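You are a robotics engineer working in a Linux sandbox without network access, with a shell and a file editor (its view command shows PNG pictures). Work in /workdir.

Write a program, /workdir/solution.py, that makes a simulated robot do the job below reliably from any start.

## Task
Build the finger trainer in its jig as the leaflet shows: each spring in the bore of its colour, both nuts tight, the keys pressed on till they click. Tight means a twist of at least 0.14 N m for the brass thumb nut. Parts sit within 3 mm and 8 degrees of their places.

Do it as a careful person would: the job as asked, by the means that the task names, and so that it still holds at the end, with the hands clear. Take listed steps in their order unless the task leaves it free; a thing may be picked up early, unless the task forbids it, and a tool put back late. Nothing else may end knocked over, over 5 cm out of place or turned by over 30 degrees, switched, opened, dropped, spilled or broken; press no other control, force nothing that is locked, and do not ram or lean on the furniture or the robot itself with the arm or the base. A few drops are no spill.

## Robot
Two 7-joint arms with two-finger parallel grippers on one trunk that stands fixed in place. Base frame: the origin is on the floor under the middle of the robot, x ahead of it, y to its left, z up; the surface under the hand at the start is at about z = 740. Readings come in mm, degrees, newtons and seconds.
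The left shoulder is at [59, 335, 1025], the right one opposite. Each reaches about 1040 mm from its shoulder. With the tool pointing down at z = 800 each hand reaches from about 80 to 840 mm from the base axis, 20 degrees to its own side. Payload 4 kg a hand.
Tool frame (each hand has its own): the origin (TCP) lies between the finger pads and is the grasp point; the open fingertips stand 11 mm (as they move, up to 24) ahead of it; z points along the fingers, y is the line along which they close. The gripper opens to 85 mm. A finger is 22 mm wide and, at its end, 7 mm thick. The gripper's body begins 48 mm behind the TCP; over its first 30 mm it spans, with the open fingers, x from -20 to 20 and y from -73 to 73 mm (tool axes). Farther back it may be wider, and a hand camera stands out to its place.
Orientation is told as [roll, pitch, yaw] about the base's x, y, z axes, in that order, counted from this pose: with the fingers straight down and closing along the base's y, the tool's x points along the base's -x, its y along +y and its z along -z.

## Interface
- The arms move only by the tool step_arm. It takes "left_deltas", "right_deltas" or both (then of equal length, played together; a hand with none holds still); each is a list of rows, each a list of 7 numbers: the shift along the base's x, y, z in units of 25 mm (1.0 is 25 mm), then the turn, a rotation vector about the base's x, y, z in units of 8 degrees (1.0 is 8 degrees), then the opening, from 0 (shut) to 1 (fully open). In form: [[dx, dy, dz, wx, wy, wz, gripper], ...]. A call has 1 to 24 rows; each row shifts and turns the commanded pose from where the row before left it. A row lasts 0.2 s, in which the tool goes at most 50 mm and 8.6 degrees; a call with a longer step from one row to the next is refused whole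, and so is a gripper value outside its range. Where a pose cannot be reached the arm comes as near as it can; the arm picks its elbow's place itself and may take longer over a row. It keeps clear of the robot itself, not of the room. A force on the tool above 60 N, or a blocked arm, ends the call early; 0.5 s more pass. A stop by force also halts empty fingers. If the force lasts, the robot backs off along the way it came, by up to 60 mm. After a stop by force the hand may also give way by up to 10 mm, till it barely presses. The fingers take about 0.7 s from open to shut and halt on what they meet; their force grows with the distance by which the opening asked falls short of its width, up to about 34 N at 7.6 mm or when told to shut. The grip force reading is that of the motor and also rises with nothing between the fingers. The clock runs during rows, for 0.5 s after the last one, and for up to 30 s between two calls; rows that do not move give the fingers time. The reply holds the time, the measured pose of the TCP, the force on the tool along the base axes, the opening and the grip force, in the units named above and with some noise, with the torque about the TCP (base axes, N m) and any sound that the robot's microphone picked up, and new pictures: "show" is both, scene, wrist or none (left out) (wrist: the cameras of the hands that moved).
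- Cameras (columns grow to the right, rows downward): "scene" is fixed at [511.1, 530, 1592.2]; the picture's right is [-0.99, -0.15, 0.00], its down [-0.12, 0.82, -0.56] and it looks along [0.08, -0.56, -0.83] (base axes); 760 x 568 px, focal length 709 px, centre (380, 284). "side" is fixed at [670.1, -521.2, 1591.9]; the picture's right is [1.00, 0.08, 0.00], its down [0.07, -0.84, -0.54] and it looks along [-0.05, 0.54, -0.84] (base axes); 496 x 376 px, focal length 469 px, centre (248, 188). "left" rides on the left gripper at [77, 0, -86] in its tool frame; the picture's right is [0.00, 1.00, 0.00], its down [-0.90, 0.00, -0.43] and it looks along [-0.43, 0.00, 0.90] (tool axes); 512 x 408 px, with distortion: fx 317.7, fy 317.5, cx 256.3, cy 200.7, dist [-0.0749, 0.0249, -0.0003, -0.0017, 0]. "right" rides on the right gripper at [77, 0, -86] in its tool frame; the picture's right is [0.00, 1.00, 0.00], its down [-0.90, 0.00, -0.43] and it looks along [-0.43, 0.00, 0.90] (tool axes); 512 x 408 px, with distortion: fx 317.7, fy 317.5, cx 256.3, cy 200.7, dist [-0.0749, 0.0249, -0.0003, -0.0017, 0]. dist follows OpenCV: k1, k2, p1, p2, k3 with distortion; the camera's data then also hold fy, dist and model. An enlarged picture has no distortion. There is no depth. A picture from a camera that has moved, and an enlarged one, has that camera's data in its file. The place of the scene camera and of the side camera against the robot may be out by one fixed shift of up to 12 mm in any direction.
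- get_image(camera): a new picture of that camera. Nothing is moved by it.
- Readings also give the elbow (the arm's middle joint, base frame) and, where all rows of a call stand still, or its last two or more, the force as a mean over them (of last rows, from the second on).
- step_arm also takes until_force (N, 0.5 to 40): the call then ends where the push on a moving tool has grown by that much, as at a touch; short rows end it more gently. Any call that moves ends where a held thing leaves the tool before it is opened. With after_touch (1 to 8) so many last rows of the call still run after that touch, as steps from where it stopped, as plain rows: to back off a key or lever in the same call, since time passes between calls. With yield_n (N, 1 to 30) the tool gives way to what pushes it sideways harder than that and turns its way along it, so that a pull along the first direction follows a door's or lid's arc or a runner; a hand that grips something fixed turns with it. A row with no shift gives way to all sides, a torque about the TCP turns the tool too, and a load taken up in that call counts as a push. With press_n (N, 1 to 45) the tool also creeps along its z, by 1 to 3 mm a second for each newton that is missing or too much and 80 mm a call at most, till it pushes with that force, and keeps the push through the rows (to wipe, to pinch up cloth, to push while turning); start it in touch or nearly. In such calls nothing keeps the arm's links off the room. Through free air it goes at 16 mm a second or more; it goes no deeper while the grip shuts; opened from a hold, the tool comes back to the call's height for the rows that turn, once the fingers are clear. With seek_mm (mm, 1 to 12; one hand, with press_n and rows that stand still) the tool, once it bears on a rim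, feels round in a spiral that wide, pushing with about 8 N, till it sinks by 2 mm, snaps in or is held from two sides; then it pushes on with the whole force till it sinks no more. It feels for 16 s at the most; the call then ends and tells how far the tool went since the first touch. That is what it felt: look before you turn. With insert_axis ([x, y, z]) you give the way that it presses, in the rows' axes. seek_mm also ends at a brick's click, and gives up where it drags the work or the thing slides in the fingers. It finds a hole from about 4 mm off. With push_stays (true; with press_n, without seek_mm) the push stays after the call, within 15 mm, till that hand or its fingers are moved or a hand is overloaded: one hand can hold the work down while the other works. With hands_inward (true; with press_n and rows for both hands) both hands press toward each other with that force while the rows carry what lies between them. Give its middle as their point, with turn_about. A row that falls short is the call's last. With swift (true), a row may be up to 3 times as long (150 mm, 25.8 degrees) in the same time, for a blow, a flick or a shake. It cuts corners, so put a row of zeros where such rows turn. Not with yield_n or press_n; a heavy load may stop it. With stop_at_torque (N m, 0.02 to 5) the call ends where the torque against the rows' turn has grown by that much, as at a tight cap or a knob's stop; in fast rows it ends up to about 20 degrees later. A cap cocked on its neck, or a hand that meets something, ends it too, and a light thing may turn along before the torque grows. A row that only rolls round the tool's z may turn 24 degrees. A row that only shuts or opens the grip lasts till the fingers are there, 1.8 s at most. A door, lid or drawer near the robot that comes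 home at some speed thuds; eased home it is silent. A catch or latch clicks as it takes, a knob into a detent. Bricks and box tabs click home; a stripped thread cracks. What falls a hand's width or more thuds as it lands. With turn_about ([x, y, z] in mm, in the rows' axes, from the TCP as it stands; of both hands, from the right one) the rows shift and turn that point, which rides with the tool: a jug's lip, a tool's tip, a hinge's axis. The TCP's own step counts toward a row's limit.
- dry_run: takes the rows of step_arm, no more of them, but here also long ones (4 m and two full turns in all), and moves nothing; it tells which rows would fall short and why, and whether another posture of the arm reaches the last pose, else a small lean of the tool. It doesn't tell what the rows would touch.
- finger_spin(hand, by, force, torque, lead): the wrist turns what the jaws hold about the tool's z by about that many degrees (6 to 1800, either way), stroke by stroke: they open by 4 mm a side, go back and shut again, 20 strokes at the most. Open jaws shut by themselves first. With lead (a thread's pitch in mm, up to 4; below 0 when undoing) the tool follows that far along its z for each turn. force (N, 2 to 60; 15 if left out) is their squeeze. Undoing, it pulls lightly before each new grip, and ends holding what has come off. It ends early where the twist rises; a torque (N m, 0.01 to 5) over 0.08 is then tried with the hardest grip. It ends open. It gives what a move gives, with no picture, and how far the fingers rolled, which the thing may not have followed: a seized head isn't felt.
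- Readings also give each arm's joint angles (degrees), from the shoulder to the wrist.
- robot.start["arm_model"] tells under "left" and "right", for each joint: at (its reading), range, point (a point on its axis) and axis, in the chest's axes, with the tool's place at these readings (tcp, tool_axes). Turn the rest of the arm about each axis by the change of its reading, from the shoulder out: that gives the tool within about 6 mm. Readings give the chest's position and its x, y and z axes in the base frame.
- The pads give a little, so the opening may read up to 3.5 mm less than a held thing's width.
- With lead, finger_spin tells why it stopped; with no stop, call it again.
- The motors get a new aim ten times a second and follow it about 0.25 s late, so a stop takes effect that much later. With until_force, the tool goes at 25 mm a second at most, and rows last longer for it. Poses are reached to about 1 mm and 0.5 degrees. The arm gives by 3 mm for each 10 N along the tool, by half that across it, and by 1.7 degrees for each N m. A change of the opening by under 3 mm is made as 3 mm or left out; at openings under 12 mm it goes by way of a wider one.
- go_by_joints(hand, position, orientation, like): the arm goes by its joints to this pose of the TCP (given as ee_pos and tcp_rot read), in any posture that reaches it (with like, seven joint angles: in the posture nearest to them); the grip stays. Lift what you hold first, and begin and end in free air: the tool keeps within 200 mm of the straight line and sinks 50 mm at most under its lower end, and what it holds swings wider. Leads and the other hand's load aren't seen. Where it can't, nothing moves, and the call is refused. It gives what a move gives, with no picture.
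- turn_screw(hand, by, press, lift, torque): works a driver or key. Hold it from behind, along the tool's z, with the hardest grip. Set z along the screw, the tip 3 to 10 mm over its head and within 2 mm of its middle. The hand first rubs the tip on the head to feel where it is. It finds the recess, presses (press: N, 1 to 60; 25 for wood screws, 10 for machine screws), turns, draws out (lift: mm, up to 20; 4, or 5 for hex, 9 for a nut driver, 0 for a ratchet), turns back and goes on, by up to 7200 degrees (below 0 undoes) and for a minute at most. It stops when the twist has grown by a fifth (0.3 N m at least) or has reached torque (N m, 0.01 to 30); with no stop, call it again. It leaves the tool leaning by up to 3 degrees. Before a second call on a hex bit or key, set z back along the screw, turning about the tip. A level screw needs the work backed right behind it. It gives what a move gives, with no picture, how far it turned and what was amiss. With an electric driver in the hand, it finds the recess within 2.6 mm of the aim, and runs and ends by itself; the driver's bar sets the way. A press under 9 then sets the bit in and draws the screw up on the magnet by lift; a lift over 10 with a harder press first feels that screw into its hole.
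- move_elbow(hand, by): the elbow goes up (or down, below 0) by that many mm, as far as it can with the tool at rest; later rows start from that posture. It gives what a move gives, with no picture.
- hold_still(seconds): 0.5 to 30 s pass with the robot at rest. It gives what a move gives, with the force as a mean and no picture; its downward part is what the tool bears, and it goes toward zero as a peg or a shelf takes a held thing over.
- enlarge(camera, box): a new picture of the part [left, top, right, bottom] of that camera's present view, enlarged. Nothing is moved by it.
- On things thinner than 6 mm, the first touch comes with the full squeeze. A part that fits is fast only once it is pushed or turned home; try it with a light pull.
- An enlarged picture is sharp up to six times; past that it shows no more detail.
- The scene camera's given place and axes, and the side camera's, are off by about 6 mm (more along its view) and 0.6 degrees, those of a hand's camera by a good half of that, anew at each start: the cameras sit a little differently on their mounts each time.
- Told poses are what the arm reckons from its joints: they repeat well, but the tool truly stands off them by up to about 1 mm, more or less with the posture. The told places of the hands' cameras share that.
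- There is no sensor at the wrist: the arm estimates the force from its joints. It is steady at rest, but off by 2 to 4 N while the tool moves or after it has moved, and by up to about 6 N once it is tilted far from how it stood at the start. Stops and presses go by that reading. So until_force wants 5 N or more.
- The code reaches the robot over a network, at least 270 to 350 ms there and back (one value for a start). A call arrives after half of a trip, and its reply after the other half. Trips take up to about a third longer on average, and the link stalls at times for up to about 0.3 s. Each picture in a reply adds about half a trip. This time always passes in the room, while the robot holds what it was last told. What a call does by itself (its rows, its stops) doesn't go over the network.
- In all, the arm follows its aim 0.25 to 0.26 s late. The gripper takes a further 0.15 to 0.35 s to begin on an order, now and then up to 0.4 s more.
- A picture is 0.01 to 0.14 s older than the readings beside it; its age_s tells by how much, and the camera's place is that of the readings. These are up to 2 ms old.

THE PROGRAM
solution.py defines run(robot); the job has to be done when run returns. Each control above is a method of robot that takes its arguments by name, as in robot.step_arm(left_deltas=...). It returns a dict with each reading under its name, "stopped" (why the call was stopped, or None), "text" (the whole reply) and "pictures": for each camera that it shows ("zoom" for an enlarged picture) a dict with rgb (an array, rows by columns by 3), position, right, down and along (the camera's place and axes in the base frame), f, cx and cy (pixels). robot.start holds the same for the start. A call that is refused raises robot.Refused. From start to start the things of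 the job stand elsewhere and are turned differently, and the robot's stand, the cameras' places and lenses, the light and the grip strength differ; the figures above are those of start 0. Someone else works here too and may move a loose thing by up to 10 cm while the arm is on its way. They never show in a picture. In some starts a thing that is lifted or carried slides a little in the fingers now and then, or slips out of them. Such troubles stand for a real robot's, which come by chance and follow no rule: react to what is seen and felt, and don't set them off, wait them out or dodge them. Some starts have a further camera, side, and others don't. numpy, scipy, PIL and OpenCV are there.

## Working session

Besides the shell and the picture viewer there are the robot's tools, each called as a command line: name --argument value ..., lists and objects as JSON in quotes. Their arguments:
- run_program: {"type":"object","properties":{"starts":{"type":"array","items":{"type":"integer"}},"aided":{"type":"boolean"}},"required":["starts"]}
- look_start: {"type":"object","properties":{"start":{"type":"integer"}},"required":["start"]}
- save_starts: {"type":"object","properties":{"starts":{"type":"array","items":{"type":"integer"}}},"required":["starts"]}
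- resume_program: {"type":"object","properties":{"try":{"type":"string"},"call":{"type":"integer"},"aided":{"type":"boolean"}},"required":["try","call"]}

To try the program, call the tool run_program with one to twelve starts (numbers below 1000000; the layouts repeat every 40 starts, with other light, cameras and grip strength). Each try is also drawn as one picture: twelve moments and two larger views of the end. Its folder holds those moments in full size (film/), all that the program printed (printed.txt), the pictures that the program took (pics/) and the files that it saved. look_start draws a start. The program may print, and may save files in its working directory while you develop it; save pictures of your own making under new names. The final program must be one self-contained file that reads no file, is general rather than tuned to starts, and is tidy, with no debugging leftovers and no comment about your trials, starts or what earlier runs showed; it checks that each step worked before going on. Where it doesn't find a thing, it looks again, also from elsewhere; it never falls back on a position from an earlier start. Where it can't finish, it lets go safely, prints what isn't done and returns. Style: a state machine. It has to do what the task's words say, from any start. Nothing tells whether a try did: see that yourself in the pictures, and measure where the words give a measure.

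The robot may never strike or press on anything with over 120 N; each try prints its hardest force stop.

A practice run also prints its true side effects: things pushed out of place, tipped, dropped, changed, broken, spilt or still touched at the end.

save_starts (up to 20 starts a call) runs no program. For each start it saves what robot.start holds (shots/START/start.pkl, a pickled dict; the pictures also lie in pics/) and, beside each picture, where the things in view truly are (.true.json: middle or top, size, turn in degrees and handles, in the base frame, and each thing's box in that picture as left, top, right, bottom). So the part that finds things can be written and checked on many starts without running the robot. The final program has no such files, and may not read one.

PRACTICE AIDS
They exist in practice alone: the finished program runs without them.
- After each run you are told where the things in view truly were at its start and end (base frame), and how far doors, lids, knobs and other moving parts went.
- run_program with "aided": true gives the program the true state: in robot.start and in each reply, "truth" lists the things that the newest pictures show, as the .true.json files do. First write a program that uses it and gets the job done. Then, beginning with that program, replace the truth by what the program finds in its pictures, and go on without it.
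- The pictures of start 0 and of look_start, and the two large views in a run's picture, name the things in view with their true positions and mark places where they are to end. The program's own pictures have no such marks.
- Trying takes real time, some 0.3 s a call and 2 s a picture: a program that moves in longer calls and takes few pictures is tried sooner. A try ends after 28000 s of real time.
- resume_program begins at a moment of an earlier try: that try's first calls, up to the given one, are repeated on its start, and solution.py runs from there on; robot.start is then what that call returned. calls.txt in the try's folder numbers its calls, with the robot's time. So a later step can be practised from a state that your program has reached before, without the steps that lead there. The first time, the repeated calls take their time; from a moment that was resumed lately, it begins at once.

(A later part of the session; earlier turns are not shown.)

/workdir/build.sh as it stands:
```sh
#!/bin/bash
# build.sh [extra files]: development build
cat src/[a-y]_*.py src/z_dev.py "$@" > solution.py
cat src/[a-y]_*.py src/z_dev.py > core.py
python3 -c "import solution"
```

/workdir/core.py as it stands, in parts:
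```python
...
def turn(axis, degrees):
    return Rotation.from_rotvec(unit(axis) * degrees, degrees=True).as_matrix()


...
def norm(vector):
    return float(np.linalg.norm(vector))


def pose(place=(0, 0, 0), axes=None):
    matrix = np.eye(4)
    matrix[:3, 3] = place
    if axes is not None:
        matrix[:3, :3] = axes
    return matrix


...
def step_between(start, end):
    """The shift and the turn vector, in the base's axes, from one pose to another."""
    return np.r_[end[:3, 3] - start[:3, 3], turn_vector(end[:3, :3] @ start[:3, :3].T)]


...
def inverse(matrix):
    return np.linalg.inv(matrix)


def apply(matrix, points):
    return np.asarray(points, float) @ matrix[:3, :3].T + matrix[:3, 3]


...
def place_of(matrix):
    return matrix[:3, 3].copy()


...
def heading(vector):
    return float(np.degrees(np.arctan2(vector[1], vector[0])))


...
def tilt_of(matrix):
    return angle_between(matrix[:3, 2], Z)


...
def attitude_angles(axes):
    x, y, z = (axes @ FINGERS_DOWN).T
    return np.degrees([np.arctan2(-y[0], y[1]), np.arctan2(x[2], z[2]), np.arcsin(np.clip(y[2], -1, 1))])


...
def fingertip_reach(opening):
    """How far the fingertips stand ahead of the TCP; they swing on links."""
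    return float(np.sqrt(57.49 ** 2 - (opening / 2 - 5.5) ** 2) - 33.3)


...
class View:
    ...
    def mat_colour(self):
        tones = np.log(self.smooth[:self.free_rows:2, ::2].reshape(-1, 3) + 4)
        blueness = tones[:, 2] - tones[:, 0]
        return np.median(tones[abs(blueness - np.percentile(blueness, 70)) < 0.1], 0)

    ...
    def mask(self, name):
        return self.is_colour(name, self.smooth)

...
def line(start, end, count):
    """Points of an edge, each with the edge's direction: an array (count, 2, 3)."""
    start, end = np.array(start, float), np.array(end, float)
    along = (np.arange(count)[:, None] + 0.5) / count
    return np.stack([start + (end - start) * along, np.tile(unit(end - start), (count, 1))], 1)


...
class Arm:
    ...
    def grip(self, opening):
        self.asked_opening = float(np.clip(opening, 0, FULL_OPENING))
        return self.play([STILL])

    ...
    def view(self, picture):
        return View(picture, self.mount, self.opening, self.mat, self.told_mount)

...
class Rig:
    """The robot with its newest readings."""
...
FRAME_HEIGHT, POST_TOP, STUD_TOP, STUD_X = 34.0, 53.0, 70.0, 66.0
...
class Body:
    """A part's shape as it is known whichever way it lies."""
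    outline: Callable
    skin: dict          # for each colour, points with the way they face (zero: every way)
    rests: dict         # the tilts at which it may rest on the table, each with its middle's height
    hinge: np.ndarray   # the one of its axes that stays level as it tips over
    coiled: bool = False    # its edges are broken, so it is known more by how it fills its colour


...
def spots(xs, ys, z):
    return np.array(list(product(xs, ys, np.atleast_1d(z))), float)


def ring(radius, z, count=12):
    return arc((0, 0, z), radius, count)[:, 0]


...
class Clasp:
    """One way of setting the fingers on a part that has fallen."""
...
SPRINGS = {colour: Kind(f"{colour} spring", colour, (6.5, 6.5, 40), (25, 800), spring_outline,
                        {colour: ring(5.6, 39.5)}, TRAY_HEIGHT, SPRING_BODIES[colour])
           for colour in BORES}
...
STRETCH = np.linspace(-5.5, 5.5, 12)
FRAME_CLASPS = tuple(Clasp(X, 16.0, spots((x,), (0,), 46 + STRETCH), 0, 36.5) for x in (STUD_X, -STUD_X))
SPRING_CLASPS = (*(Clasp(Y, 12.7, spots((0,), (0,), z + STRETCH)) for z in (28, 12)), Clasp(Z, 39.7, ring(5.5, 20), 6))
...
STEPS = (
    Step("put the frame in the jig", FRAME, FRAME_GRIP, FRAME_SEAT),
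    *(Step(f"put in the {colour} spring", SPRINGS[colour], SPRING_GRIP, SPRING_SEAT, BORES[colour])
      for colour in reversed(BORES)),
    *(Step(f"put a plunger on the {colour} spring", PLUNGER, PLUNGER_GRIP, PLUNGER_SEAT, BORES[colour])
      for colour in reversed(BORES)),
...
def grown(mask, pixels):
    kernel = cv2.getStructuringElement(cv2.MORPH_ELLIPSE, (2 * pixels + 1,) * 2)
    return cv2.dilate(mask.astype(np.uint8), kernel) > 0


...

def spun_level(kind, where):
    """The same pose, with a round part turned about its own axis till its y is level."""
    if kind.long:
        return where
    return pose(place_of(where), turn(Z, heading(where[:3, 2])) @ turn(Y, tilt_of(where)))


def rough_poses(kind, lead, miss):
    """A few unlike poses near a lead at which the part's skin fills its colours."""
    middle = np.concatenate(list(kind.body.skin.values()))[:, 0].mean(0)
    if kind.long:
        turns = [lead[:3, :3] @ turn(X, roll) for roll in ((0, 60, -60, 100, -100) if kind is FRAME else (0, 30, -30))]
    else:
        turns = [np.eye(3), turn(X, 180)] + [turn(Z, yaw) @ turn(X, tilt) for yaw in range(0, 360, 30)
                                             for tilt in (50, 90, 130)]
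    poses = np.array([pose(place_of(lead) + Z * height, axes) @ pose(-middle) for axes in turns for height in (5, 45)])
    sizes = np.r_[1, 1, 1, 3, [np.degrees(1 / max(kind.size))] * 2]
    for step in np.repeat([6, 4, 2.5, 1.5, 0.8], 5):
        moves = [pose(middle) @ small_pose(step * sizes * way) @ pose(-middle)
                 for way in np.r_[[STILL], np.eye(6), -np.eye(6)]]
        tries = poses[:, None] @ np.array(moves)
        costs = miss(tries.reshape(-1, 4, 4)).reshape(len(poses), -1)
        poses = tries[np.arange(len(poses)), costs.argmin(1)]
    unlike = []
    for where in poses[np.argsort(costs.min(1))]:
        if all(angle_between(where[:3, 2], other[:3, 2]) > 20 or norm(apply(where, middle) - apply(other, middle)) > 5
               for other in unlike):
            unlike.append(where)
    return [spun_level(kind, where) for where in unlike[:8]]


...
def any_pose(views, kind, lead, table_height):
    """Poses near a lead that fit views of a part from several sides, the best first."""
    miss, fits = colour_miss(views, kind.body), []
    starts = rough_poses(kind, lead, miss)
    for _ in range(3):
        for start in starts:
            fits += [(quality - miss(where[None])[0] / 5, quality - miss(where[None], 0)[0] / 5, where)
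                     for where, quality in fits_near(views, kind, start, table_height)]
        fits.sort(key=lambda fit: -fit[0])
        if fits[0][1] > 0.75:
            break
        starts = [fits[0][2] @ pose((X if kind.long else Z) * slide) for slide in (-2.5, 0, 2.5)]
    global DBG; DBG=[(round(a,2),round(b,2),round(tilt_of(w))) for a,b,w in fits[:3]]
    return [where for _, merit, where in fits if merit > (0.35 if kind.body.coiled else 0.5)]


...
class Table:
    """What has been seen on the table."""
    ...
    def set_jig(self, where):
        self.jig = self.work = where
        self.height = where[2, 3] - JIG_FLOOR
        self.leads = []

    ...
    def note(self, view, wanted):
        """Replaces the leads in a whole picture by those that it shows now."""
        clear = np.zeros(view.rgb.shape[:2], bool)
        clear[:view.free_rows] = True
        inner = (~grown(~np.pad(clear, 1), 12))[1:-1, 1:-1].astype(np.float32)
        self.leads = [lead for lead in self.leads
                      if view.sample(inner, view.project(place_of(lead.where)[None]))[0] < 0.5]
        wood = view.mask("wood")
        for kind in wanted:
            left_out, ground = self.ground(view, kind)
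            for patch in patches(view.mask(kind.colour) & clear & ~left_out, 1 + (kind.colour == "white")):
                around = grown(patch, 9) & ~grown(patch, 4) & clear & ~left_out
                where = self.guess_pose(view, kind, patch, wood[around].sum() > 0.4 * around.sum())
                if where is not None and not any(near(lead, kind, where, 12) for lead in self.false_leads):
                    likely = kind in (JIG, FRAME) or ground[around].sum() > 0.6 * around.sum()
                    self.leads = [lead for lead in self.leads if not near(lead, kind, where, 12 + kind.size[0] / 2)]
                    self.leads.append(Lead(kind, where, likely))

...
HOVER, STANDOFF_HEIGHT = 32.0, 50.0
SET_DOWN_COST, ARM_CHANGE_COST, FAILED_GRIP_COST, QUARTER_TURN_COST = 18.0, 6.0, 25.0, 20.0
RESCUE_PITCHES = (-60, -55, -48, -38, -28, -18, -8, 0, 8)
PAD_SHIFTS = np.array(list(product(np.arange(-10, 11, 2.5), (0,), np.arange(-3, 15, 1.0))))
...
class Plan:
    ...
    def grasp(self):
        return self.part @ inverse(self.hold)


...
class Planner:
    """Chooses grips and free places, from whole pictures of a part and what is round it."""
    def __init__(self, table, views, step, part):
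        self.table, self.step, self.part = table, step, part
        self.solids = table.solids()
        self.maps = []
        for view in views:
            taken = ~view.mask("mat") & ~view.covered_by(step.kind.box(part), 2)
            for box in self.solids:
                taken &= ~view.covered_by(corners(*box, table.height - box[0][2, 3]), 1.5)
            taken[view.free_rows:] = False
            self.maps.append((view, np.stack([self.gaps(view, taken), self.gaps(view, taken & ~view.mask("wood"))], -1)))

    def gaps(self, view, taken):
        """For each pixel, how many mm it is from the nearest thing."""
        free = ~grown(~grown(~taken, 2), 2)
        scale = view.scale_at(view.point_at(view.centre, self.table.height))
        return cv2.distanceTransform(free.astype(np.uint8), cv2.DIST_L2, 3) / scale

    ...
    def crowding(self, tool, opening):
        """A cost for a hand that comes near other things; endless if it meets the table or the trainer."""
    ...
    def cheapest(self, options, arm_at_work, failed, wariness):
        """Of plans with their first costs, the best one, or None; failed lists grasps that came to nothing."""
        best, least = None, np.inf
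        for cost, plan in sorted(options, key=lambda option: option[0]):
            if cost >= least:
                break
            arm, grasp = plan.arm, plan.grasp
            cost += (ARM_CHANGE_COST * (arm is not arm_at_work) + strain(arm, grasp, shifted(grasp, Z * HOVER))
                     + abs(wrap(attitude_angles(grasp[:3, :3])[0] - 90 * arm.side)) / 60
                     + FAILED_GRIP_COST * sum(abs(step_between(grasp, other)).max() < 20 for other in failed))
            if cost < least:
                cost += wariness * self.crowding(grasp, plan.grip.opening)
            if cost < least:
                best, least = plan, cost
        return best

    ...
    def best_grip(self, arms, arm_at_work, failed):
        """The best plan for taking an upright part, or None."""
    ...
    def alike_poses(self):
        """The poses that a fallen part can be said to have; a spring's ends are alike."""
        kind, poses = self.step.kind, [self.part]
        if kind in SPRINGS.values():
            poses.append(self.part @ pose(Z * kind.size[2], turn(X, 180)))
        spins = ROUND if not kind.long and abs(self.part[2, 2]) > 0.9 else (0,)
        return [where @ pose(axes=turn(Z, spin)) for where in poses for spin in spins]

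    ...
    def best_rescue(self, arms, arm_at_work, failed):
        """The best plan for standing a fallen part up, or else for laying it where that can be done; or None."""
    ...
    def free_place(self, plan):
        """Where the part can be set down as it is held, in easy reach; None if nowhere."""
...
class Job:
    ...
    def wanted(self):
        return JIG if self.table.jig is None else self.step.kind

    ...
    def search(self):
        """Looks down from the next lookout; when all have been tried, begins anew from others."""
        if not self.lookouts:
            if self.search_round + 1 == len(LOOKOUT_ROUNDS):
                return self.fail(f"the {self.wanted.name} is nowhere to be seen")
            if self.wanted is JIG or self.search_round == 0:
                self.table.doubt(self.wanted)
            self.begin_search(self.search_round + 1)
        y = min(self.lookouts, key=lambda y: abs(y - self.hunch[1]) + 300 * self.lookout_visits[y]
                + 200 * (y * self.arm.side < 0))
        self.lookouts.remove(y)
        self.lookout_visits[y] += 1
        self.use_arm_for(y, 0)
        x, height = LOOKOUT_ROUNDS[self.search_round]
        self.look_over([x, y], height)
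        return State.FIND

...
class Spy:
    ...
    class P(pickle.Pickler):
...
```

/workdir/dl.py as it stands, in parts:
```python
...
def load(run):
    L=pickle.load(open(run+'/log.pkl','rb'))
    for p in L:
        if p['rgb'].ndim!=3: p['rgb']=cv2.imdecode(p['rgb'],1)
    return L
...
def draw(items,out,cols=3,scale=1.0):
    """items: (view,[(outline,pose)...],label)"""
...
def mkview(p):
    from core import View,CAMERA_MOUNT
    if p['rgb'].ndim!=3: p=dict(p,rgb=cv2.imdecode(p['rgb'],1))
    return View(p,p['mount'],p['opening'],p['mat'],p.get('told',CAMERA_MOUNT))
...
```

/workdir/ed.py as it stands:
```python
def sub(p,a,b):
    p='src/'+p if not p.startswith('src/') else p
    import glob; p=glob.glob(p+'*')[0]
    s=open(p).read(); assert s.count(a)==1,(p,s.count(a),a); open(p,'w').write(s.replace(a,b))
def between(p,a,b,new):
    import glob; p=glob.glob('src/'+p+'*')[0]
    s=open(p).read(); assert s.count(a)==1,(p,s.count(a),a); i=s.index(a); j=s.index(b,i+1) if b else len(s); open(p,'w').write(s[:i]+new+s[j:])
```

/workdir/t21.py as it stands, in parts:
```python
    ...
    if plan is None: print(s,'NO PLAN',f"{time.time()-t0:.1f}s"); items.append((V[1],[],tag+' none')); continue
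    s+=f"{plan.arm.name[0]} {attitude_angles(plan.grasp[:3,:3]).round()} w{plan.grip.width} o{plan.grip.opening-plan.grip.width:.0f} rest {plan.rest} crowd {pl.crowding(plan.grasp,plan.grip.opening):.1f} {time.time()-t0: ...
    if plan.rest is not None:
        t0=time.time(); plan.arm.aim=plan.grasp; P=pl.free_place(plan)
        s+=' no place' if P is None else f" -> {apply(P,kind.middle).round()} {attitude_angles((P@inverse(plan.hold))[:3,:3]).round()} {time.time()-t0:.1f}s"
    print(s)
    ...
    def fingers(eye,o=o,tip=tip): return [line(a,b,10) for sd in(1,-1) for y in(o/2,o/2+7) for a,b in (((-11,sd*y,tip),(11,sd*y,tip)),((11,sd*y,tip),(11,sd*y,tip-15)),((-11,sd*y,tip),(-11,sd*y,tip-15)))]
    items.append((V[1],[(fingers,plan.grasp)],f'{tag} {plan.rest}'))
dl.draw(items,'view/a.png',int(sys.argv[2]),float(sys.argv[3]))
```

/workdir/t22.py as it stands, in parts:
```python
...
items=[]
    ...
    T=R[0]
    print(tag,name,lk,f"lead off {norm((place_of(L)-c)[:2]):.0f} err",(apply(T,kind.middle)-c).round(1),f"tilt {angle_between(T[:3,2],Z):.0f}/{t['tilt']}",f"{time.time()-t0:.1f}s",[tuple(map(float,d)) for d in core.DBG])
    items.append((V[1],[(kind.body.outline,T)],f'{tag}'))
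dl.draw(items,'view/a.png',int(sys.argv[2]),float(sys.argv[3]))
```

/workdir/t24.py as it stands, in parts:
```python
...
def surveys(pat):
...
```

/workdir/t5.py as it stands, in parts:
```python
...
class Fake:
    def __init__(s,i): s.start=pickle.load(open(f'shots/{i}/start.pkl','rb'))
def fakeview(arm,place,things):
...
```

```bash
cd /workdir && python3 - <<'E'
from ed import *
sub('e_','''    global DBG; DBG=[(round(a,2),round(b,2),round(tilt_of(w))) for a,b,w in fits[:3]]
''','')
sub('e_','(0.35 if kind.body.coiled else 0.5)','(0.25 if kind.body.coiled else 0.5)')
between('e_','def spun_level(','def rough_poses(','''def other_end_up(kind, where):
    return where @ pose(Z * kind.size[2], turn(X, 180))


def spun_level(kind, where):
    """The same pose, with a round part turned about its own axis till its y is level."""
    if kind.long:
        return where
    if kind.body.coiled and tilt_of(where) > 90:
        where = other_end_up(kind, where)
    return pose(place_of(where), turn(Z, heading(where[:3, 2])) @ turn(Y, tilt_of(where)))


''')
sub('f_','''        if kind in SPRINGS.values():
            poses.append(self.part @ pose(Z * kind.size[2], turn(X, 180)))
''','''        if kind.body.coiled:
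            poses.append(other_end_up(kind, self.part))
''')
sub('d_','''    coiled: bool = False    # its edges are broken, so it is known more by how it fills its colour''','''    coiled: bool = False    # its ends are alike, and its broken edges tell less than how it fills its colour''')
sub('e_','''FRAME_CLASPS = tuple(Clasp(X, 16.0, spots((x,), (0,), 46 + STRETCH), 0, 36.5) for x in (STUD_X, -STUD_X))''',
'''FRAME_CLASPS = (*(Clasp(X, 16.0, spots((x,), (0,), 46 + STRETCH), 0, 36.5) for x in (STUD_X, -STUD_X)),
                Clasp(Z, FRAME_HEIGHT, ring(7, FRAME_HEIGHT / 2)))''')
sub('f_','''            taken[view.free_rows:] = False
            self.maps.append((view, np.stack([self.gaps(view, taken), self.gaps(view, taken & ~view.mask("wood"))], -1)))
''','''            wood = view.mask("wood")
            self.maps.append((view, np.stack([self.gaps(view, taken | wood), self.gaps(view, taken & ~wood)], -1)))
''')
sub('f_','''        free = ~grown(~grown(~taken, 2), 2)
''','''        taken[view.free_rows:] = False
        free = ~grown(~grown(~taken, 2), 2)
''')
sub('f_','''                     + FAILED_GRIP_COST * sum(abs(step_between(grasp, other)).max() < 20 for other in failed))
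''','''                     + FAILED_GRIP_COSTS[min(sum(abs(step_between(grasp, other)).max() < 20 for other in failed), 2)])
''')
sub('f_','''SET_DOWN_COST, ARM_CHANGE_COST, FAILED_GRIP_COST, QUARTER_TURN_COST = 18.0, 6.0, 25.0, 20.0
''','''SET_DOWN_COST, ARM_CHANGE_COST, QUARTER_TURN_COST = 18.0, 6.0, 20.0
FAILED_GRIP_COSTS = (0.0, 25.0, np.inf)
''')
sub('g_','''f"the {self.wanted.name} is nowhere to be seen"''','''f"no {self.wanted.name} is to be seen that can be taken"''')
E
./build.sh; sed -i 's/,\[tuple(map(float,d)) for d in core.DBG\]//' t22.py t24.py
cat > t25.py <<'E'
"""planner on the SURVEY views of runs"""
import dl,sys,time,core,pickle,glob,t24
from core import *
class Fake:
    def __init__(s,i): s.start=pickle.load(open(f'shots/{i}/start.pkl','rb'))
rig=Rig(Fake(0)); S={st.kind.name:st for st in STEPS if not st.tighten}; items=[]; seen=set()
for tag,kind,lead,t,old,V in t24.surveys(sys.argv[1]):
    if kind.name.split()[-1] not in sys.argv[2].split(','): continue
    key=(tag.split('/')[0],tuple((np.array(t[0])/15).round()))
    c=np.array(t[0],float)
    if key in seen or norm((lead-c)[:2])>35: continue
    seen.add(key); V=V(); run,i=tag.split('/'); i=int(i); L=pickle.load(open(f'runs/{run}/log.pkl','rb'))
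    W=[dl.mkview(L[k]) for k in (i-3,i-1,i+1,i+3) if L[k]['tag'].split()[0] in('find','survey') and L[k]['rgb'] is not None and 'dist' in L[k]]
    for w in W: w.mat=w.mat_colour()
    st=S[kind.name]; tb=Table(); tb.set_jig(pose([700,0,750],turn(Z,-90))); tb.upset.add(kind)
    k=[s.kind for s in STEPS].index(kind); tb.built=[(s.kind,tb.work@pose([s.x,0,s.seat.height])) for s in STEPS[:k] if not s.tighten]
    R=any_pose(V,kind,pose(lead,turn(Z,t[1]*kind.long)),740.)
    if not R: print(tag,'NO POSE'); continue
    T=R[0]; arm=rig.left if c[1]>0 else rig.right; t0=time.time()
    pl=Planner(tb,W,st,T); plan=pl.best_grip(rig.arms,arm,[]) if tilt_of(T)<.5 else None
    plan=plan or pl.best_rescue(rig.arms,arm,[])
    s=f"{tag} {kind.name[-7:]} {c} tilt {tilt_of(T):.0f}/{t[2]} views {len(W)} "
    if plan is None: print(s,'NO PLAN'); items.append((V[0],[],tag+' none')); continue
    s+=f"{plan.arm.name[0]} {attitude_angles(plan.grasp[:3,:3]).round()} w{plan.grip.width} o{plan.grip.opening-plan.grip.width:.0f} rest {plan.rest} crowd {pl.crowding(plan.grasp,plan.grip.opening):.1f} {time.time()-t0:.1f}s"
    if plan.rest is not None:
        t0=time.time(); plan.arm.aim=plan.grasp; P=pl.free_place(plan)
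        s+=' no place' if P is None else f" -> {apply(P,kind.middle).round()} {attitude_angles((P@inverse(plan.hold))[:3,:3]).round()}"
    print(s)
    o=plan.grip.opening; tip=fingertip_reach(o)
    def fingers(eye,o=o,tip=tip): return [line(a,b,10) for sd in(1,-1) for y in(o/2,o/2+7) for a,b in (((-11,sd*y,tip),(11,sd*y,tip)),((11,sd*y,tip),(11,sd*y,tip-15)),((-11,sd*y,tip),(-11,sd*y,tip-15)))]
    items.append((V[0],[(fingers,plan.grasp)],f'{tag} {plan.rest}'))
dl.draw(items,'view/a.png',int(sys.argv[3]),float(sys.argv[4]))
E
python3 t25.py 021 frame,spring,plunger 6 0.55; python3 t5.py | tail -1
```

```text
021_start1/16 frame [820.  69. 752.] tilt 90/90 views 4 l [170. -18.   0.] w16.0 o14 rest -90 crowd 0.0 0.1s -> [520. 120. 752.] [-90. -18.  -0.]
021_start1/24 frame [519. 120. 752.] tilt 90/90 views 4 l [ 90. -60.   0.] w16.0 o14 rest 0 crowd 0.0 0.2s -> [520. 150. 775.] [90. 30.  0.]
021_start1/32 frame [519. 150. 775.] tilt 0/0 views 3 l [-90. -22.   0.] w16.0 o14 rest None crowd 0.0 0.0s
021_start1/47  spring [697. -38. 791.] tilt 90/90 views 4 r [-92. -60.   0.] w12.7 o14 rest 0 crowd 0.2 0.4s -> [580. -60. 760.] [-90.  30.  -0.]
021_start1/55  spring [610.  60. 760.] tilt 0/179 views 3 l [ 93. -18.  -0.] w12.7 o15 rest None crowd 0.0 0.1s
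021_start2/26  spring [645.  26. 752.] tilt 72/73 views 4 l [-175.  -18.   -0.] w12.7 o14 rest 90 crowd 0.0 0.2s -> [580. -60. 746.] [-90.  -0.  -0.]
021_start2/34  spring [577. -63. 747.] tilt 90/90 views 4 r [-90. -55.  -0.] w12.7 o14 rest 0 crowd 0.9 0.3s -> [580. -90. 760.] [-90.  35.  -0.]
021_start2/42  spring [580. -91. 760.] tilt 0/180 views 4 r [-92. -18.  -0.] w12.7 o15 rest None crowd 0.0 0.1s
021_start3/16 frame [576.  21. 752.] tilt 90/90 views 4 l [86. -8. -0.] w34.0 o14 rest 90 crowd 0.0 0.2s -> [520.  30. 752.] [-0. -8.  0.]
021_start3/24 frame [518. -62. 752.] tilt 90/90 views 4 l [ 90. -60.   0.] w16.0 o14 rest 0 crowd 0.0 0.2s -> [520. -30. 775.] [90. 30.  0.]
021_start3/32 frame [519. -29. 775.] tilt 0/0 views 3 r [ 90. -22.   0.] w16.0 o14 rest None crowd 0.0 0.0s
021_start3/76  spring [755.  14. 747.] tilt 90/90 views 4 l [156. -18.   0.] w39.7 o5 rest 90 crowd 0.8 0.5s -> [610.   0. 746.] [-180.  -18.   -0.]
021_start3/84  spring [575.  31. 747.] tilt 90/90 views 4 l [ 91. -60.   0.] w12.7 o14 rest 0 crowd 0.0 0.3s -> [580.  60. 760.] [90. 30. -0.]
021_start3/92  spring [579.  59. 760.] tilt 0/180 views 4 l [ 91. -18.  -0.] w12.7 o15 rest None crowd 0.0 0.1s
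021_start4/16 frame [790. 126. 752.] tilt 90/90 views 4 l [104. -18.  -0.] w34.0 o14 rest -90 crowd 0.7 0.1s -> [520. 150. 752.] [-180.  -18.   -0.]
021_start5/17 frame [832. 159. 775.] tilt 0/0 views 3 l [163. -22.   0.] w16.0 o14 rest None crowd 0.0 0.0s
021_start5/80 plunger [752.  97. 746.] tilt 97/97 views 4 l [-167.   -8.    7.] w41.7 o14 rest 97 crowd 0.0 0.2s -> [610.  90. 747.] [-180.   -8.    7.]
021_start5/88 plunger [609.  88. 746.] tilt 97/97 views 4 l [ 90. -60.  -0.] w7.6 o14 rest 0 crowd 0.0 0.1s -> [610. 120. 761.] [90. 37.  0.]
021_start5/96 plunger [609. 120. 761.] tilt 0/0 views 3 l [ 86. -18.   0.] w7.6 o16 rest None crowd 0.0 0.0s
021_start6/16 frame [792.  54. 752.] tilt 90/90 views 4 l [168. -18.   0.] w16.0 o14 rest -90 crowd 0.0 0.1s -> [490.  90. 752.] [-90. -18.  -0.]
021_start6/24 frame [490.  88. 752.] tilt 90/90 views 4 l [ 90. -60.   0.] w16.0 o14 rest 0 crowd 0.2 0.2s -> [490. 120. 775.] [90. 30. -0.]
021_start6/32 frame [490. 120. 775.] tilt 0/0 views 3 l [-90. -22.  -0.] w16.0 o14 rest None crowd 0.0 0.0s
021_start6/46  spring [705. 252. 776.] tilt 0/0 views 3 l [ 88. -18.   0.] w12.7 o15 rest None crowd 0.0 0.0s
021_start6/60  spring [647.  53. 752.] tilt 72/72 views 4 l [167. -18.   0.] w12.7 o14 rest 90 crowd 0.0 0.2s -> [610.   0. 746.] [-90.   0.  -0.]
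021_start6/68  spring [607.  -1. 747.] tilt 90/90 views 4 r [-90. -60.  -0.] w12.7 o14 rest 0 crowd 0.0 0.2s -> [550. -30. 760.] [-90.  30.  -0.]
021_start6/76  spring [580.  29. 760.] tilt 0/0 views 4 l [ 90. -18.  -0.] w12.7 o15 rest None crowd 0.0 0.1s
[('frame', 'l', -30, 2), ('frame', 'l', -22, 38), ('key', 'r', -30, 2), ('key', 'r', -18, 158), ('lunger', 'l', -18, 160), ('nut', 'r', -24, 40), ('nut', 'r', -18, 40), ('plate', 'r', -28, 13), ('plate', 'r', -18, 27), ('spring', 'l', -18, 160)] 22.094156503677368
```

View /workdir/view/a.png

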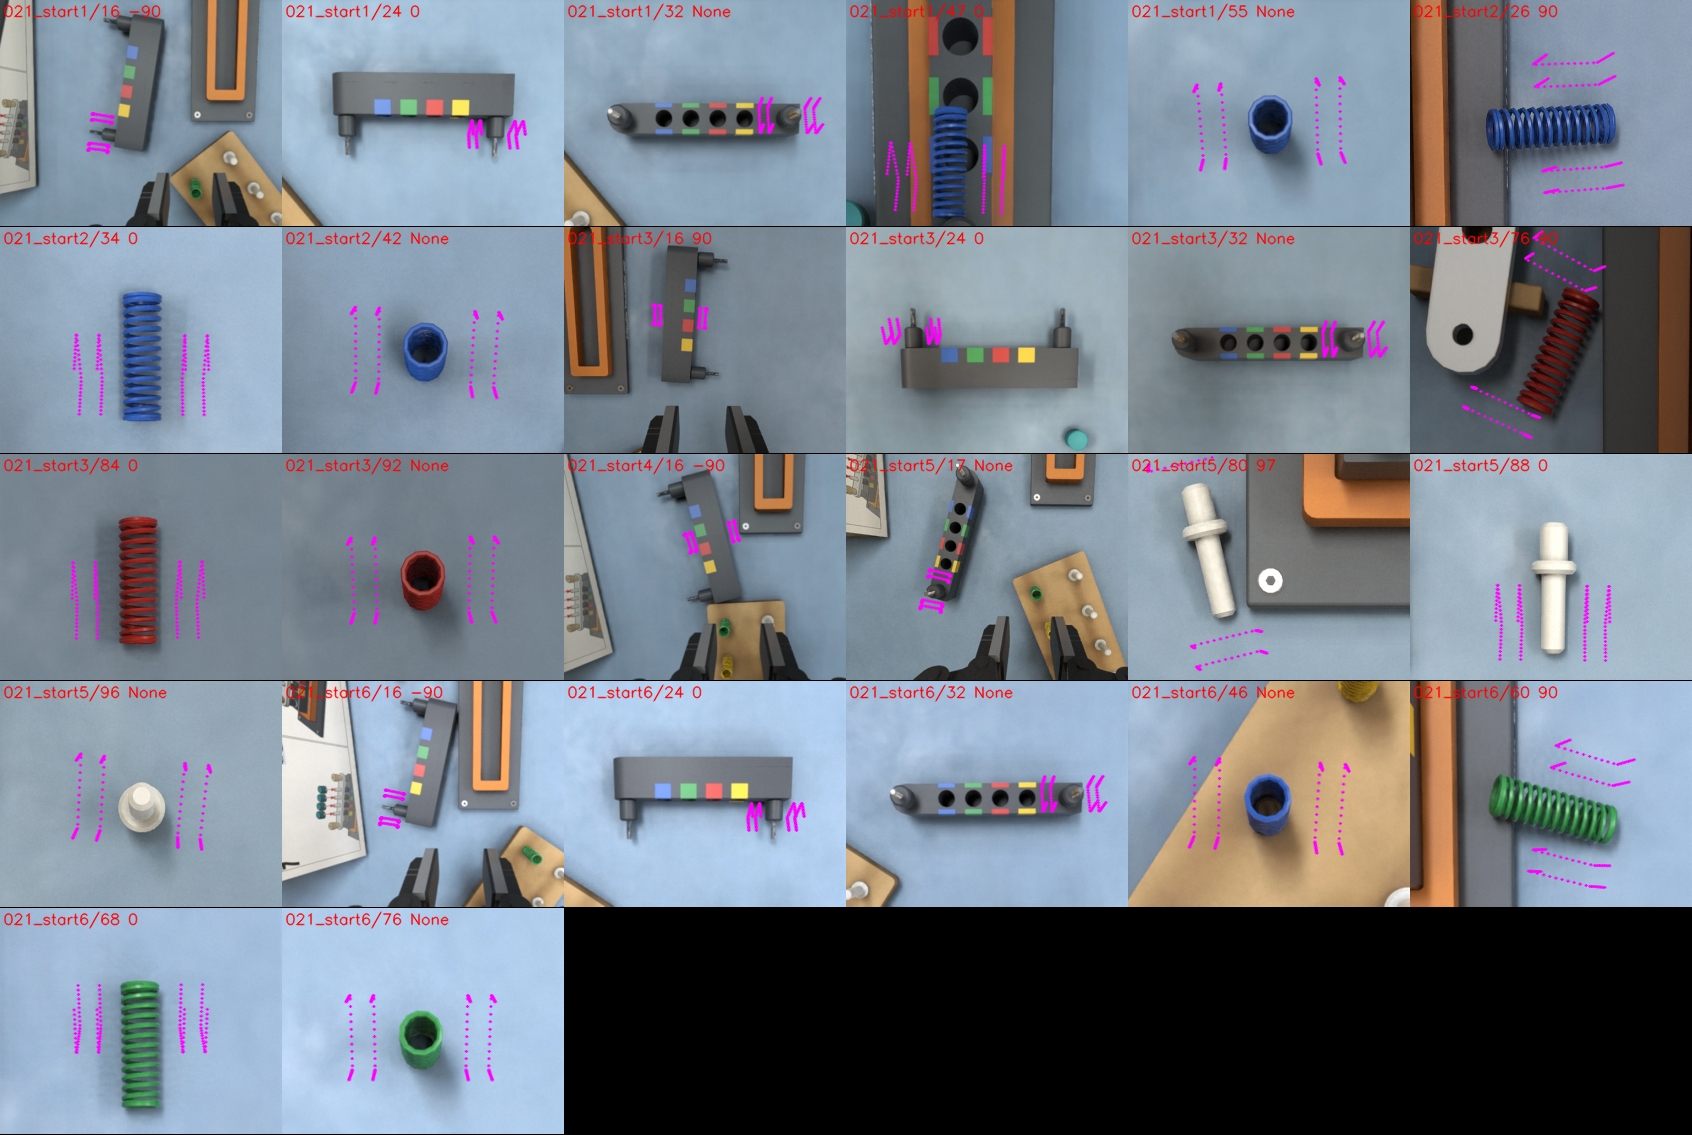

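```bash
cd /workdir && echo "CHAOS=range(0,9); P=0.45; LAST=8; SALT=0" > x_par.py; ./build.sh x_chaos.py x_par.py
```

```text
(no output)
```

run_program --starts '[1,2,3,4,6,7]' --aided true

```text
start 1: the program ran to its end; ended at 674 s after 448 calls; force stops 0; side effects: none; picture: runs/022_start1/film.png
truly, at the start (base frame, mm): black trainer frame middle [816.0, 66.0, 775.0], turned -94.0 degrees; silver guide plate middle [861.0, -123.0, 755.0], turned -95.0 degrees; yellow spring middle [703.0, 231.0, 776.0], turned -51.0 degrees; white plunger middle [599.0, 276.0, 765.0], turned -51.0 degrees; red spring middle [641.0, 310.0, 776.0], turned -51.0 degrees; white plunger middle [630.0, 237.0, 765.0], turned -51.0 degrees; green spring middle [735.0, 192.0, 776.0], turned -51.0 degrees; white plunger middle [661.0, 198.0, 765.0], turned -51.0 degrees; blue spring middle [672.0, 270.0, 776.0], turned -51.0 degrees; white plunger middle [692.0, 159.0, 765.0], turned -51.0 degrees; teal finger key middle [670.0, -182.0, 747.0], turned -75.0 degrees; teal finger key middle [581.0, -123.0, 747.0], turned -69.0 degrees; teal finger key middle [646.0, -57.0, 747.0], turned -101.0 degrees; teal finger key middle [797.0, -212.0, 747.0], turned -75.0 degrees; brass thumb nut middle [535.0, -237.0, 752.0], turned -67.0 degrees; brass thumb nut middle [771.0, -340.0, 752.0], turned -112.0 degrees
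truly, at the end (base frame, mm): black trainer frame middle [700.0, 0.0, 785.0], turned -90.0 degrees; silver guide plate middle [861.0, -123.0, 755.0], turned -95.0 degrees; yellow spring middle [701.0, 33.0, 778.0], turned -41.0 degrees; white plunger middle [701.0, 33.0, 807.0], turned -52.0 degrees; red spring middle [701.0, 11.0, 778.0], turned -44.0 degrees; white plunger middle [701.0, 11.0, 807.0], turned -54.0 degrees; green spring middle [701.0, -11.0, 778.0], turned -50.0 degrees; white plunger middle [701.0, -11.0, 807.0], turned -26.0 degrees; blue spring middle [701.0, -33.0, 778.0], turned -41.0 degrees; white plunger middle [701.0, -33.0, 807.0], turned -51.0 degrees; teal finger key middle [670.0, -182.0, 747.0], turned -75.0 degrees; teal finger key middle [581.0, -123.0, 747.0], turned -69.0 degrees; teal finger key middle [646.0, -57.0, 747.0], turned -101.0 degrees; teal finger key middle [797.0, -212.0, 747.0], turned -75.0 degrees; brass thumb nut middle [535.0, -237.0, 752.0], turned -67.0 degrees; brass thumb nut middle [771.0, -340.0, 752.0], turned -112.0 degrees
The finger trainer is built.
[drop0] 0:AIM>LOST@27 0:(90>90) 0:(90>0) [drop1] 1:AIM>LOST@110 1:(90>0) [drop3] 3:AIM>LOST@186 [drop4] 4:AIM>LOST@222 [drop6] 6:AIM>LOST@278 6:FIND>FIND@283 6:SURVEY>FIND@292 6:SURVEY>FIND@301 6:(97>97) 6:(97>0) 7:FIND>FIND@371 7:SURVEY>FIND@380 8:FIND>FIND@409 8:SURVEY>FIND@418 8:FIND>FIND@420 | sim 674s real 833s calls 448

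start 2: the program ran to its end; ended at 826 s after 518 calls; force stops 0; side effects: none; picture: runs/022_start2/film.png
truly, at the start (base frame, mm): black trainer frame middle [801.0, 72.0, 775.0], turned -121.0 degrees; silver guide plate middle [849.0, -107.0, 755.0], turned -58.0 degrees; yellow spring middle [617.0, 152.0, 776.0], turned -111.0 degrees; white plunger middle [602.0, 264.0, 765.0], turned -111.0 degrees; red spring middle [653.0, 245.0, 776.0], turned -111.0 degrees; white plunger middle [584.0, 218.0, 765.0], turned -111.0 degrees; green spring middle [599.0, 105.0, 776.0], turned -111.0 degrees; white plunger middle [566.0, 171.0, 765.0], turned -111.0 degrees; blue spring middle [635.0, 198.0, 776.0], turned -111.0 degrees; white plunger middle [548.0, 125.0, 765.0], turned -111.0 degrees; teal finger key middle [638.0, -126.0, 747.0], turned -88.0 degrees; teal finger key middle [556.0, -236.0, 747.0], turned -76.0 degrees; teal finger key middle [674.0, -131.0, 747.0], turned -89.0 degrees; teal finger key middle [739.0, -241.0, 747.0], turned -120.0 degrees; brass thumb nut middle [571.0, -192.0, 752.0], turned -75.0 degrees; brass thumb nut middle [729.0, -307.0, 752.0], turned -124.0 degrees
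truly, at the end (base frame, mm): black trainer frame middle [701.0, 0.0, 785.0], turned -90.0 degrees; silver guide plate middle [849.0, -107.0, 755.0], turned -58.0 degrees; yellow spring middle [701.0, 33.0, 778.0], turned -45.0 degrees; white plunger middle [702.0, 33.0, 807.0], turned -104.0 degrees; red spring middle [701.0, 11.0, 778.0], turned -110.0 degrees; white plunger middle [701.0, 11.0, 807.0], turned -117.0 degrees; green spring middle [701.0, -11.0, 778.0], turned -68.0 degrees; white plunger middle [701.0, -12.0, 807.0], turned -111.0 degrees; blue spring middle [701.0, -33.0, 778.0], turned 40.0 degrees; white plunger middle [701.0, -33.0, 807.0], turned 67.0 degrees; teal finger key middle [638.0, -126.0, 747.0], turned -88.0 degrees; teal finger key middle [556.0, -236.0, 747.0], turned -76.0 degrees; teal finger key middle [674.0, -131.0, 747.0], turned -89.0 degrees; teal finger key middle [739.0, -241.0, 747.0], turned -120.0 degrees; brass thumb nut middle [571.0, -192.0, 752.0], turned -75.0 degrees; brass thumb nut middle [729.0, -307.0, 752.0], turned -124.0 degrees
The finger trainer is built.
[drop1] 1:AIM>LOST@49 1:(90>90) 1:(90>0) [drop2] 2:AIM>LOST@129 2:SURVEY>FIND@141 2:SURVEY>FIND@150 2:(90>90) 2:(90>0) [drop4] 4:AIM>LOST@247 4:(90>90) 4:(93>0) [drop5] 5:AIM>LOST@326 5:(97>97) 5:(97>0) 6:FIND>FIND@399 6:SURVEY>FIND@408 6:SURVEY>FIND@417 6:FIND>FIND@419 6:FIND>FIND@422 6:SURVEY>FIND@431 6:FIND>FIND@433 6:FIND>FIND@435 8:FIND>FIND@491 8:FIND>FIND@494 | sim 826s real 1038s calls 518

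start 3: the program ran to its end; ended at 1114 s after 706 calls; force stops 0; side effects: none; picture: runs/022_start3/film.png
truly, at the start (base frame, mm): black trainer frame middle [857.0, 64.0, 775.0], turned -96.0 degrees; silver guide plate middle [773.0, -55.0, 755.0], turned -99.0 degrees; yellow spring middle [671.0, 288.0, 776.0], turned -60.0 degrees; white plunger middle [574.0, 348.0, 765.0], turned -60.0 degrees; red spring middle [621.0, 375.0, 776.0], turned -60.0 degrees; white plunger middle [599.0, 305.0, 765.0], turned -60.0 degrees; green spring middle [696.0, 245.0, 776.0], turned -60.0 degrees; white plunger middle [624.0, 262.0, 765.0], turned -60.0 degrees; blue spring middle [646.0, 332.0, 776.0], turned -60.0 degrees; white plunger middle [649.0, 218.0, 765.0], turned -60.0 degrees; teal finger key middle [601.0, -145.0, 747.0], turned -103.0 degrees; teal finger key middle [595.0, -274.0, 747.0], turned -120.0 degrees; teal finger key middle [646.0, -173.0, 747.0], turned -80.0 degrees; teal finger key middle [696.0, -182.0, 747.0], turned -63.0 degrees; brass thumb nut middle [767.0, -227.0, 752.0], turned -53.0 degrees; brass thumb nut middle [591.0, -317.0, 752.0], turned -100.0 degrees
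truly, at the end (base frame, mm): black trainer frame middle [701.0, -1.0, 785.0], turned -90.0 degrees; silver guide plate middle [776.0, -56.0, 755.0], turned -102.0 degrees; yellow spring middle [701.0, 32.0, 778.0], turned -57.0 degrees; white plunger middle [701.0, 32.0, 807.0], turned -164.0 degrees; red spring middle [701.0, 10.0, 778.0], turned 20.0 degrees; white plunger middle [701.0, 10.0, 807.0], turned 62.0 degrees; green spring middle [701.0, -12.0, 778.0], turned -60.0 degrees; white plunger middle [701.0, -11.0, 807.0], turned -62.0 degrees; blue spring middle [701.0, -34.0, 778.0], turned -60.0 degrees; white plunger middle [701.0, -34.0, 807.0], turned 114.0 degrees; teal finger key middle [601.0, -145.0, 747.0], turned -103.0 degrees; teal finger key middle [595.0, -274.0, 747.0], turned -120.0 degrees; teal finger key middle [646.0, -173.0, 747.0], turned -80.0 degrees; teal finger key middle [696.0, -182.0, 747.0], turned -63.0 degrees; brass thumb nut middle [767.0, -227.0, 752.0], turned -53.0 degrees; brass thumb nut middle [591.0, -317.0, 752.0], turned -100.0 degrees
The finger trainer is built.
[drop0] 0:AIM>LOST@27 0:(90>90) 0:(90>0) [drop3] 3:AIM>LOST@156 3:SURVEY>FIND@168 3:SURVEY>FIND@177 3:(90>90) 3:(90>0) 4:FIND>FIND@251 4:FIND>FIND@254 [drop5] 5:AIM>LOST@287 5:SURVEY>FIND@299 5:(97>0) 6:FIND>FIND@349 6:SURVEY>FIND@359 6:SURVEY>FIND@368 6:FIND>FIND@370 [drop6] 6:AIM>LOST@386 6:(97>0) 7:FIND>FIND@438 7:SURVEY>FIND@447 7:FIND>FIND@449 7:FIND>FIND@451 7:FIND>FIND@454 [drop7] 7:AIM>LOST@471 7:(97>97) 7:(97>0) 8:FIND>FIND@544 8:SURVEY>FIND@553 8:SURVEY>FIND@562 8:FIND>FIND@564 8:FIND>FIND@566 [drop8] 8:AIM>LOST@582 8:PICK>FIND@601 8:PICK>LOST@617 8:PICK>FIND@637 8:(97>97) 8:(97>0) | sim 1114s real 1375s calls 706

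start 4: the program ran to its end; ended at 795 s after 503 calls; force stops 0; side effects: none; picture: runs/022_start4/film.png
truly, at the start (base frame, mm): black trainer frame middle [767.0, 87.0, 775.0], turned -89.0 degrees; silver guide plate middle [811.0, -159.0, 755.0], turned -59.0 degrees; yellow spring middle [757.0, 278.0, 776.0], turned -88.0 degrees; white plunger middle [699.0, 376.0, 765.0], turned -88.0 degrees; red spring middle [753.0, 378.0, 776.0], turned -88.0 degrees; white plunger middle [701.0, 326.0, 765.0], turned -88.0 degrees; green spring middle [759.0, 228.0, 776.0], turned -88.0 degrees; white plunger middle [703.0, 276.0, 765.0], turned -88.0 degrees; blue spring middle [755.0, 328.0, 776.0], turned -88.0 degrees; white plunger middle [705.0, 226.0, 765.0], turned -88.0 degrees; teal finger key middle [766.0, -50.0, 747.0], turned -57.0 degrees; teal finger key middle [604.0, -265.0, 747.0], turned -95.0 degrees; teal finger key middle [718.0, -200.0, 747.0], turned -54.0 degrees; teal finger key middle [595.0, -170.0, 747.0], turned -78.0 degrees; brass thumb nut middle [645.0, -337.0, 752.0], turned -116.0 degrees; brass thumb nut middle [715.0, -312.0, 752.0], turned -123.0 degrees
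truly, at the end (base frame, mm): black trainer frame middle [700.0, 0.0, 785.0], turned -90.0 degrees; silver guide plate middle [811.0, -159.0, 755.0], turned -59.0 degrees; yellow spring middle [700.0, 34.0, 778.0], turned -87.0 degrees; white plunger middle [700.0, 33.0, 807.0], turned -100.0 degrees; red spring middle [700.0, 11.0, 778.0], turned 73.0 degrees; white plunger middle [700.0, 11.0, 807.0], turned -78.0 degrees; green spring middle [700.0, -10.0, 778.0], turned -77.0 degrees; white plunger middle [700.0, -10.0, 807.0], turned -86.0 degrees; blue spring middle [700.0, -33.0, 778.0], turned -96.0 degrees; white plunger middle [700.0, -33.0, 807.0], turned -86.0 degrees; teal finger key middle [766.0, -50.0, 747.0], turned -57.0 degrees; teal finger key middle [604.0, -265.0, 747.0], turned -95.0 degrees; teal finger key middle [718.0, -200.0, 747.0], turned -54.0 degrees; teal finger key middle [595.0, -170.0, 747.0], turned -78.0 degrees; brass thumb nut middle [645.0, -337.0, 752.0], turned -116.0 degrees; brass thumb nut middle [715.0, -312.0, 752.0], turned -123.0 degrees
The finger trainer is built.
[drop0] 0:AIM>LOST@28 0:(90>-90) 0:(90>0) [drop1] 1:AIM>LOST@121 1:(87>90) 1:(90>0) [drop2] 2:AIM>LOST@202 [drop3] 3:AIM>LOST@241 3:PICK>FIND@260 3:(90>90) 3:(90>0) [drop5] 5:AIM>LOST@358 7:FIND>FIND@412 [drop7] 7:AIM>LOST@428 8:FIND>FIND@459 [drop8] 8:AIM>LOST@475 | sim 795s real 972s calls 503

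start 6: the program ran to its end; ended at 691 s after 464 calls; force stops 0; side effects: none; picture: runs/022_start6/film.png
truly, at the start (base frame, mm): black trainer frame middle [824.0, 70.0, 775.0], turned -102.0 degrees; silver guide plate middle [797.0, -126.0, 755.0], turned -107.0 degrees; yellow spring middle [678.0, 210.0, 776.0], turned -124.0 degrees; white plunger middle [688.0, 323.0, 765.0], turned -124.0 degrees; red spring middle [733.0, 294.0, 776.0], turned -124.0 degrees; white plunger middle [660.0, 282.0, 765.0], turned -124.0 degrees; green spring middle [650.0, 169.0, 776.0], turned -124.0 degrees; white plunger middle [633.0, 240.0, 765.0], turned -124.0 degrees; blue spring middle [705.0, 252.0, 776.0], turned -124.0 degrees; white plunger middle [605.0, 199.0, 765.0], turned -124.0 degrees; teal finger key middle [687.0, -158.0, 747.0], turned -106.0 degrees; teal finger key middle [547.0, -192.0, 747.0], turned -62.0 degrees; teal finger key middle [610.0, -75.0, 747.0], turned -51.0 degrees; teal finger key middle [694.0, -283.0, 747.0], turned -60.0 degrees; brass thumb nut middle [770.0, -286.0, 752.0], turned -130.0 degrees; brass thumb nut middle [615.0, -243.0, 752.0], turned -103.0 degrees
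truly, at the end (base frame, mm): black trainer frame middle [700.0, -1.0, 785.0], turned -90.0 degrees; silver guide plate middle [797.0, -126.0, 755.0], turned -107.0 degrees; yellow spring middle [700.0, 32.0, 778.0], turned -124.0 degrees; white plunger middle [699.0, 32.0, 807.0], turned -130.0 degrees; red spring middle [699.0, 10.0, 778.0], turned -134.0 degrees; white plunger middle [700.0, 10.0, 807.0], turned -156.0 degrees; green spring middle [699.0, -12.0, 778.0], turned -171.0 degrees; white plunger middle [699.0, -13.0, 807.0], turned -144.0 degrees; blue spring middle [700.0, -34.0, 778.0], turned -138.0 degrees; white plunger middle [700.0, -35.0, 807.0], turned -124.0 degrees; teal finger key middle [687.0, -158.0, 747.0], turned -106.0 degrees; teal finger key middle [547.0, -192.0, 747.0], turned -62.0 degrees; teal finger key middle [610.0, -75.0, 747.0], turned -51.0 degrees; teal finger key middle [694.0, -283.0, 747.0], turned -60.0 degrees; brass thumb nut middle [770.0, -286.0, 752.0], turned -130.0 degrees; brass thumb nut middle [615.0, -243.0, 752.0], turned -103.0 degrees
The finger trainer is built.
[drop0] 0:AIM>LOST@27 [drop1] 1:AIM>LOST@67 [drop2] 2:AIM>LOST@106 2:(90>90) 2:(90>0) [drop3] 3:AIM>LOST@185 [drop6] 6:AIM>LOST@264 7:SURVEY>FIND@302 7:SURVEY>FIND@311 7:FIND>FIND@313 7:FIND>FIND@316 7:SURVEY>FIND@325 [drop7] 7:AIM>LOST@342 7:(97>97) 7:(97>0) 8:FIND>FIND@415 8:SURVEY>FIND@424 8:FIND>FIND@427 8:SURVEY>FIND@436 | sim 691s real 860s calls 464

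start 7: the program ran to its end; ended at 831 s after 524 calls; force stops 0; side effects: none; picture: runs/022_start7/film.png
truly, at the start (base frame, mm): black trainer frame middle [847.0, 68.0, 775.0], turned -77.0 degrees; silver guide plate middle [792.0, -164.0, 755.0], turned -106.0 degrees; yellow spring middle [661.0, 226.0, 776.0], turned -103.0 degrees; white plunger middle [630.0, 336.0, 765.0], turned -103.0 degrees; red spring middle [682.0, 324.0, 776.0], turned -103.0 degrees; white plunger middle [619.0, 287.0, 765.0], turned -103.0 degrees; green spring middle [650.0, 177.0, 776.0], turned -103.0 degrees; white plunger middle [608.0, 238.0, 765.0], turned -103.0 degrees; blue spring middle [671.0, 275.0, 776.0], turned -103.0 degrees; white plunger middle [597.0, 189.0, 765.0], turned -103.0 degrees; teal finger key middle [666.0, -175.0, 747.0], turned -85.0 degrees; teal finger key middle [619.0, -251.0, 747.0], turned -116.0 degrees; teal finger key middle [620.0, -168.0, 747.0], turned -96.0 degrees; teal finger key middle [635.0, -130.0, 747.0], turned -74.0 degrees; brass thumb nut middle [551.0, -236.0, 752.0], turned -61.0 degrees; brass thumb nut middle [767.0, -329.0, 752.0], turned -89.0 degrees
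truly, at the end (base frame, mm): black trainer frame middle [701.0, 0.0, 785.0], turned -90.0 degrees; silver guide plate middle [792.0, -164.0, 755.0], turned -106.0 degrees; yellow spring middle [701.0, 33.0, 778.0], turned -103.0 degrees; white plunger middle [701.0, 33.0, 807.0], turned -100.0 degrees; red spring middle [701.0, 11.0, 778.0], turned 157.0 degrees; white plunger middle [701.0, 11.0, 807.0], turned -109.0 degrees; green spring middle [701.0, -11.0, 778.0], turned 152.0 degrees; white plunger middle [701.0, -12.0, 807.0], turned -107.0 degrees; blue spring middle [701.0, -33.0, 778.0], turned -102.0 degrees; white plunger middle [701.0, -34.0, 807.0], turned 22.0 degrees; teal finger key middle [666.0, -175.0, 747.0], turned -85.0 degrees; teal finger key middle [619.0, -251.0, 747.0], turned -116.0 degrees; teal finger key middle [620.0, -168.0, 747.0], turned -96.0 degrees; teal finger key middle [635.0, -130.0, 747.0], turned -74.0 degrees; brass thumb nut middle [551.0, -236.0, 752.0], turned -61.0 degrees; brass thumb nut middle [767.0, -329.0, 752.0], turned -89.0 degrees
The finger trainer is built.
[drop0] 0:AIM>LOST@27 [drop2] 2:AIM>LOST@85 2:(90>90) 2:PICK>FIND@125 2:(90>0) [drop3] 3:AIM>LOST@181 3:(65>0) 5:FIND>FIND@255 [drop5] 5:AIM>LOST@266 5:SURVEY>FIND@278 5:(97>97) 5:(97>0) 6:FIND>FIND@347 6:SURVEY>FIND@356 6:SURVEY>FIND@365 6:FIND>FIND@367 [drop7] 7:AIM>LOST@409 7:(97>97) 7:(97>0) 8:SURVEY>FIND@487 8:SURVEY>FIND@496 8:FIND>FIND@498 8:FIND>FIND@500 | sim 831s real 1029s calls 524
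```

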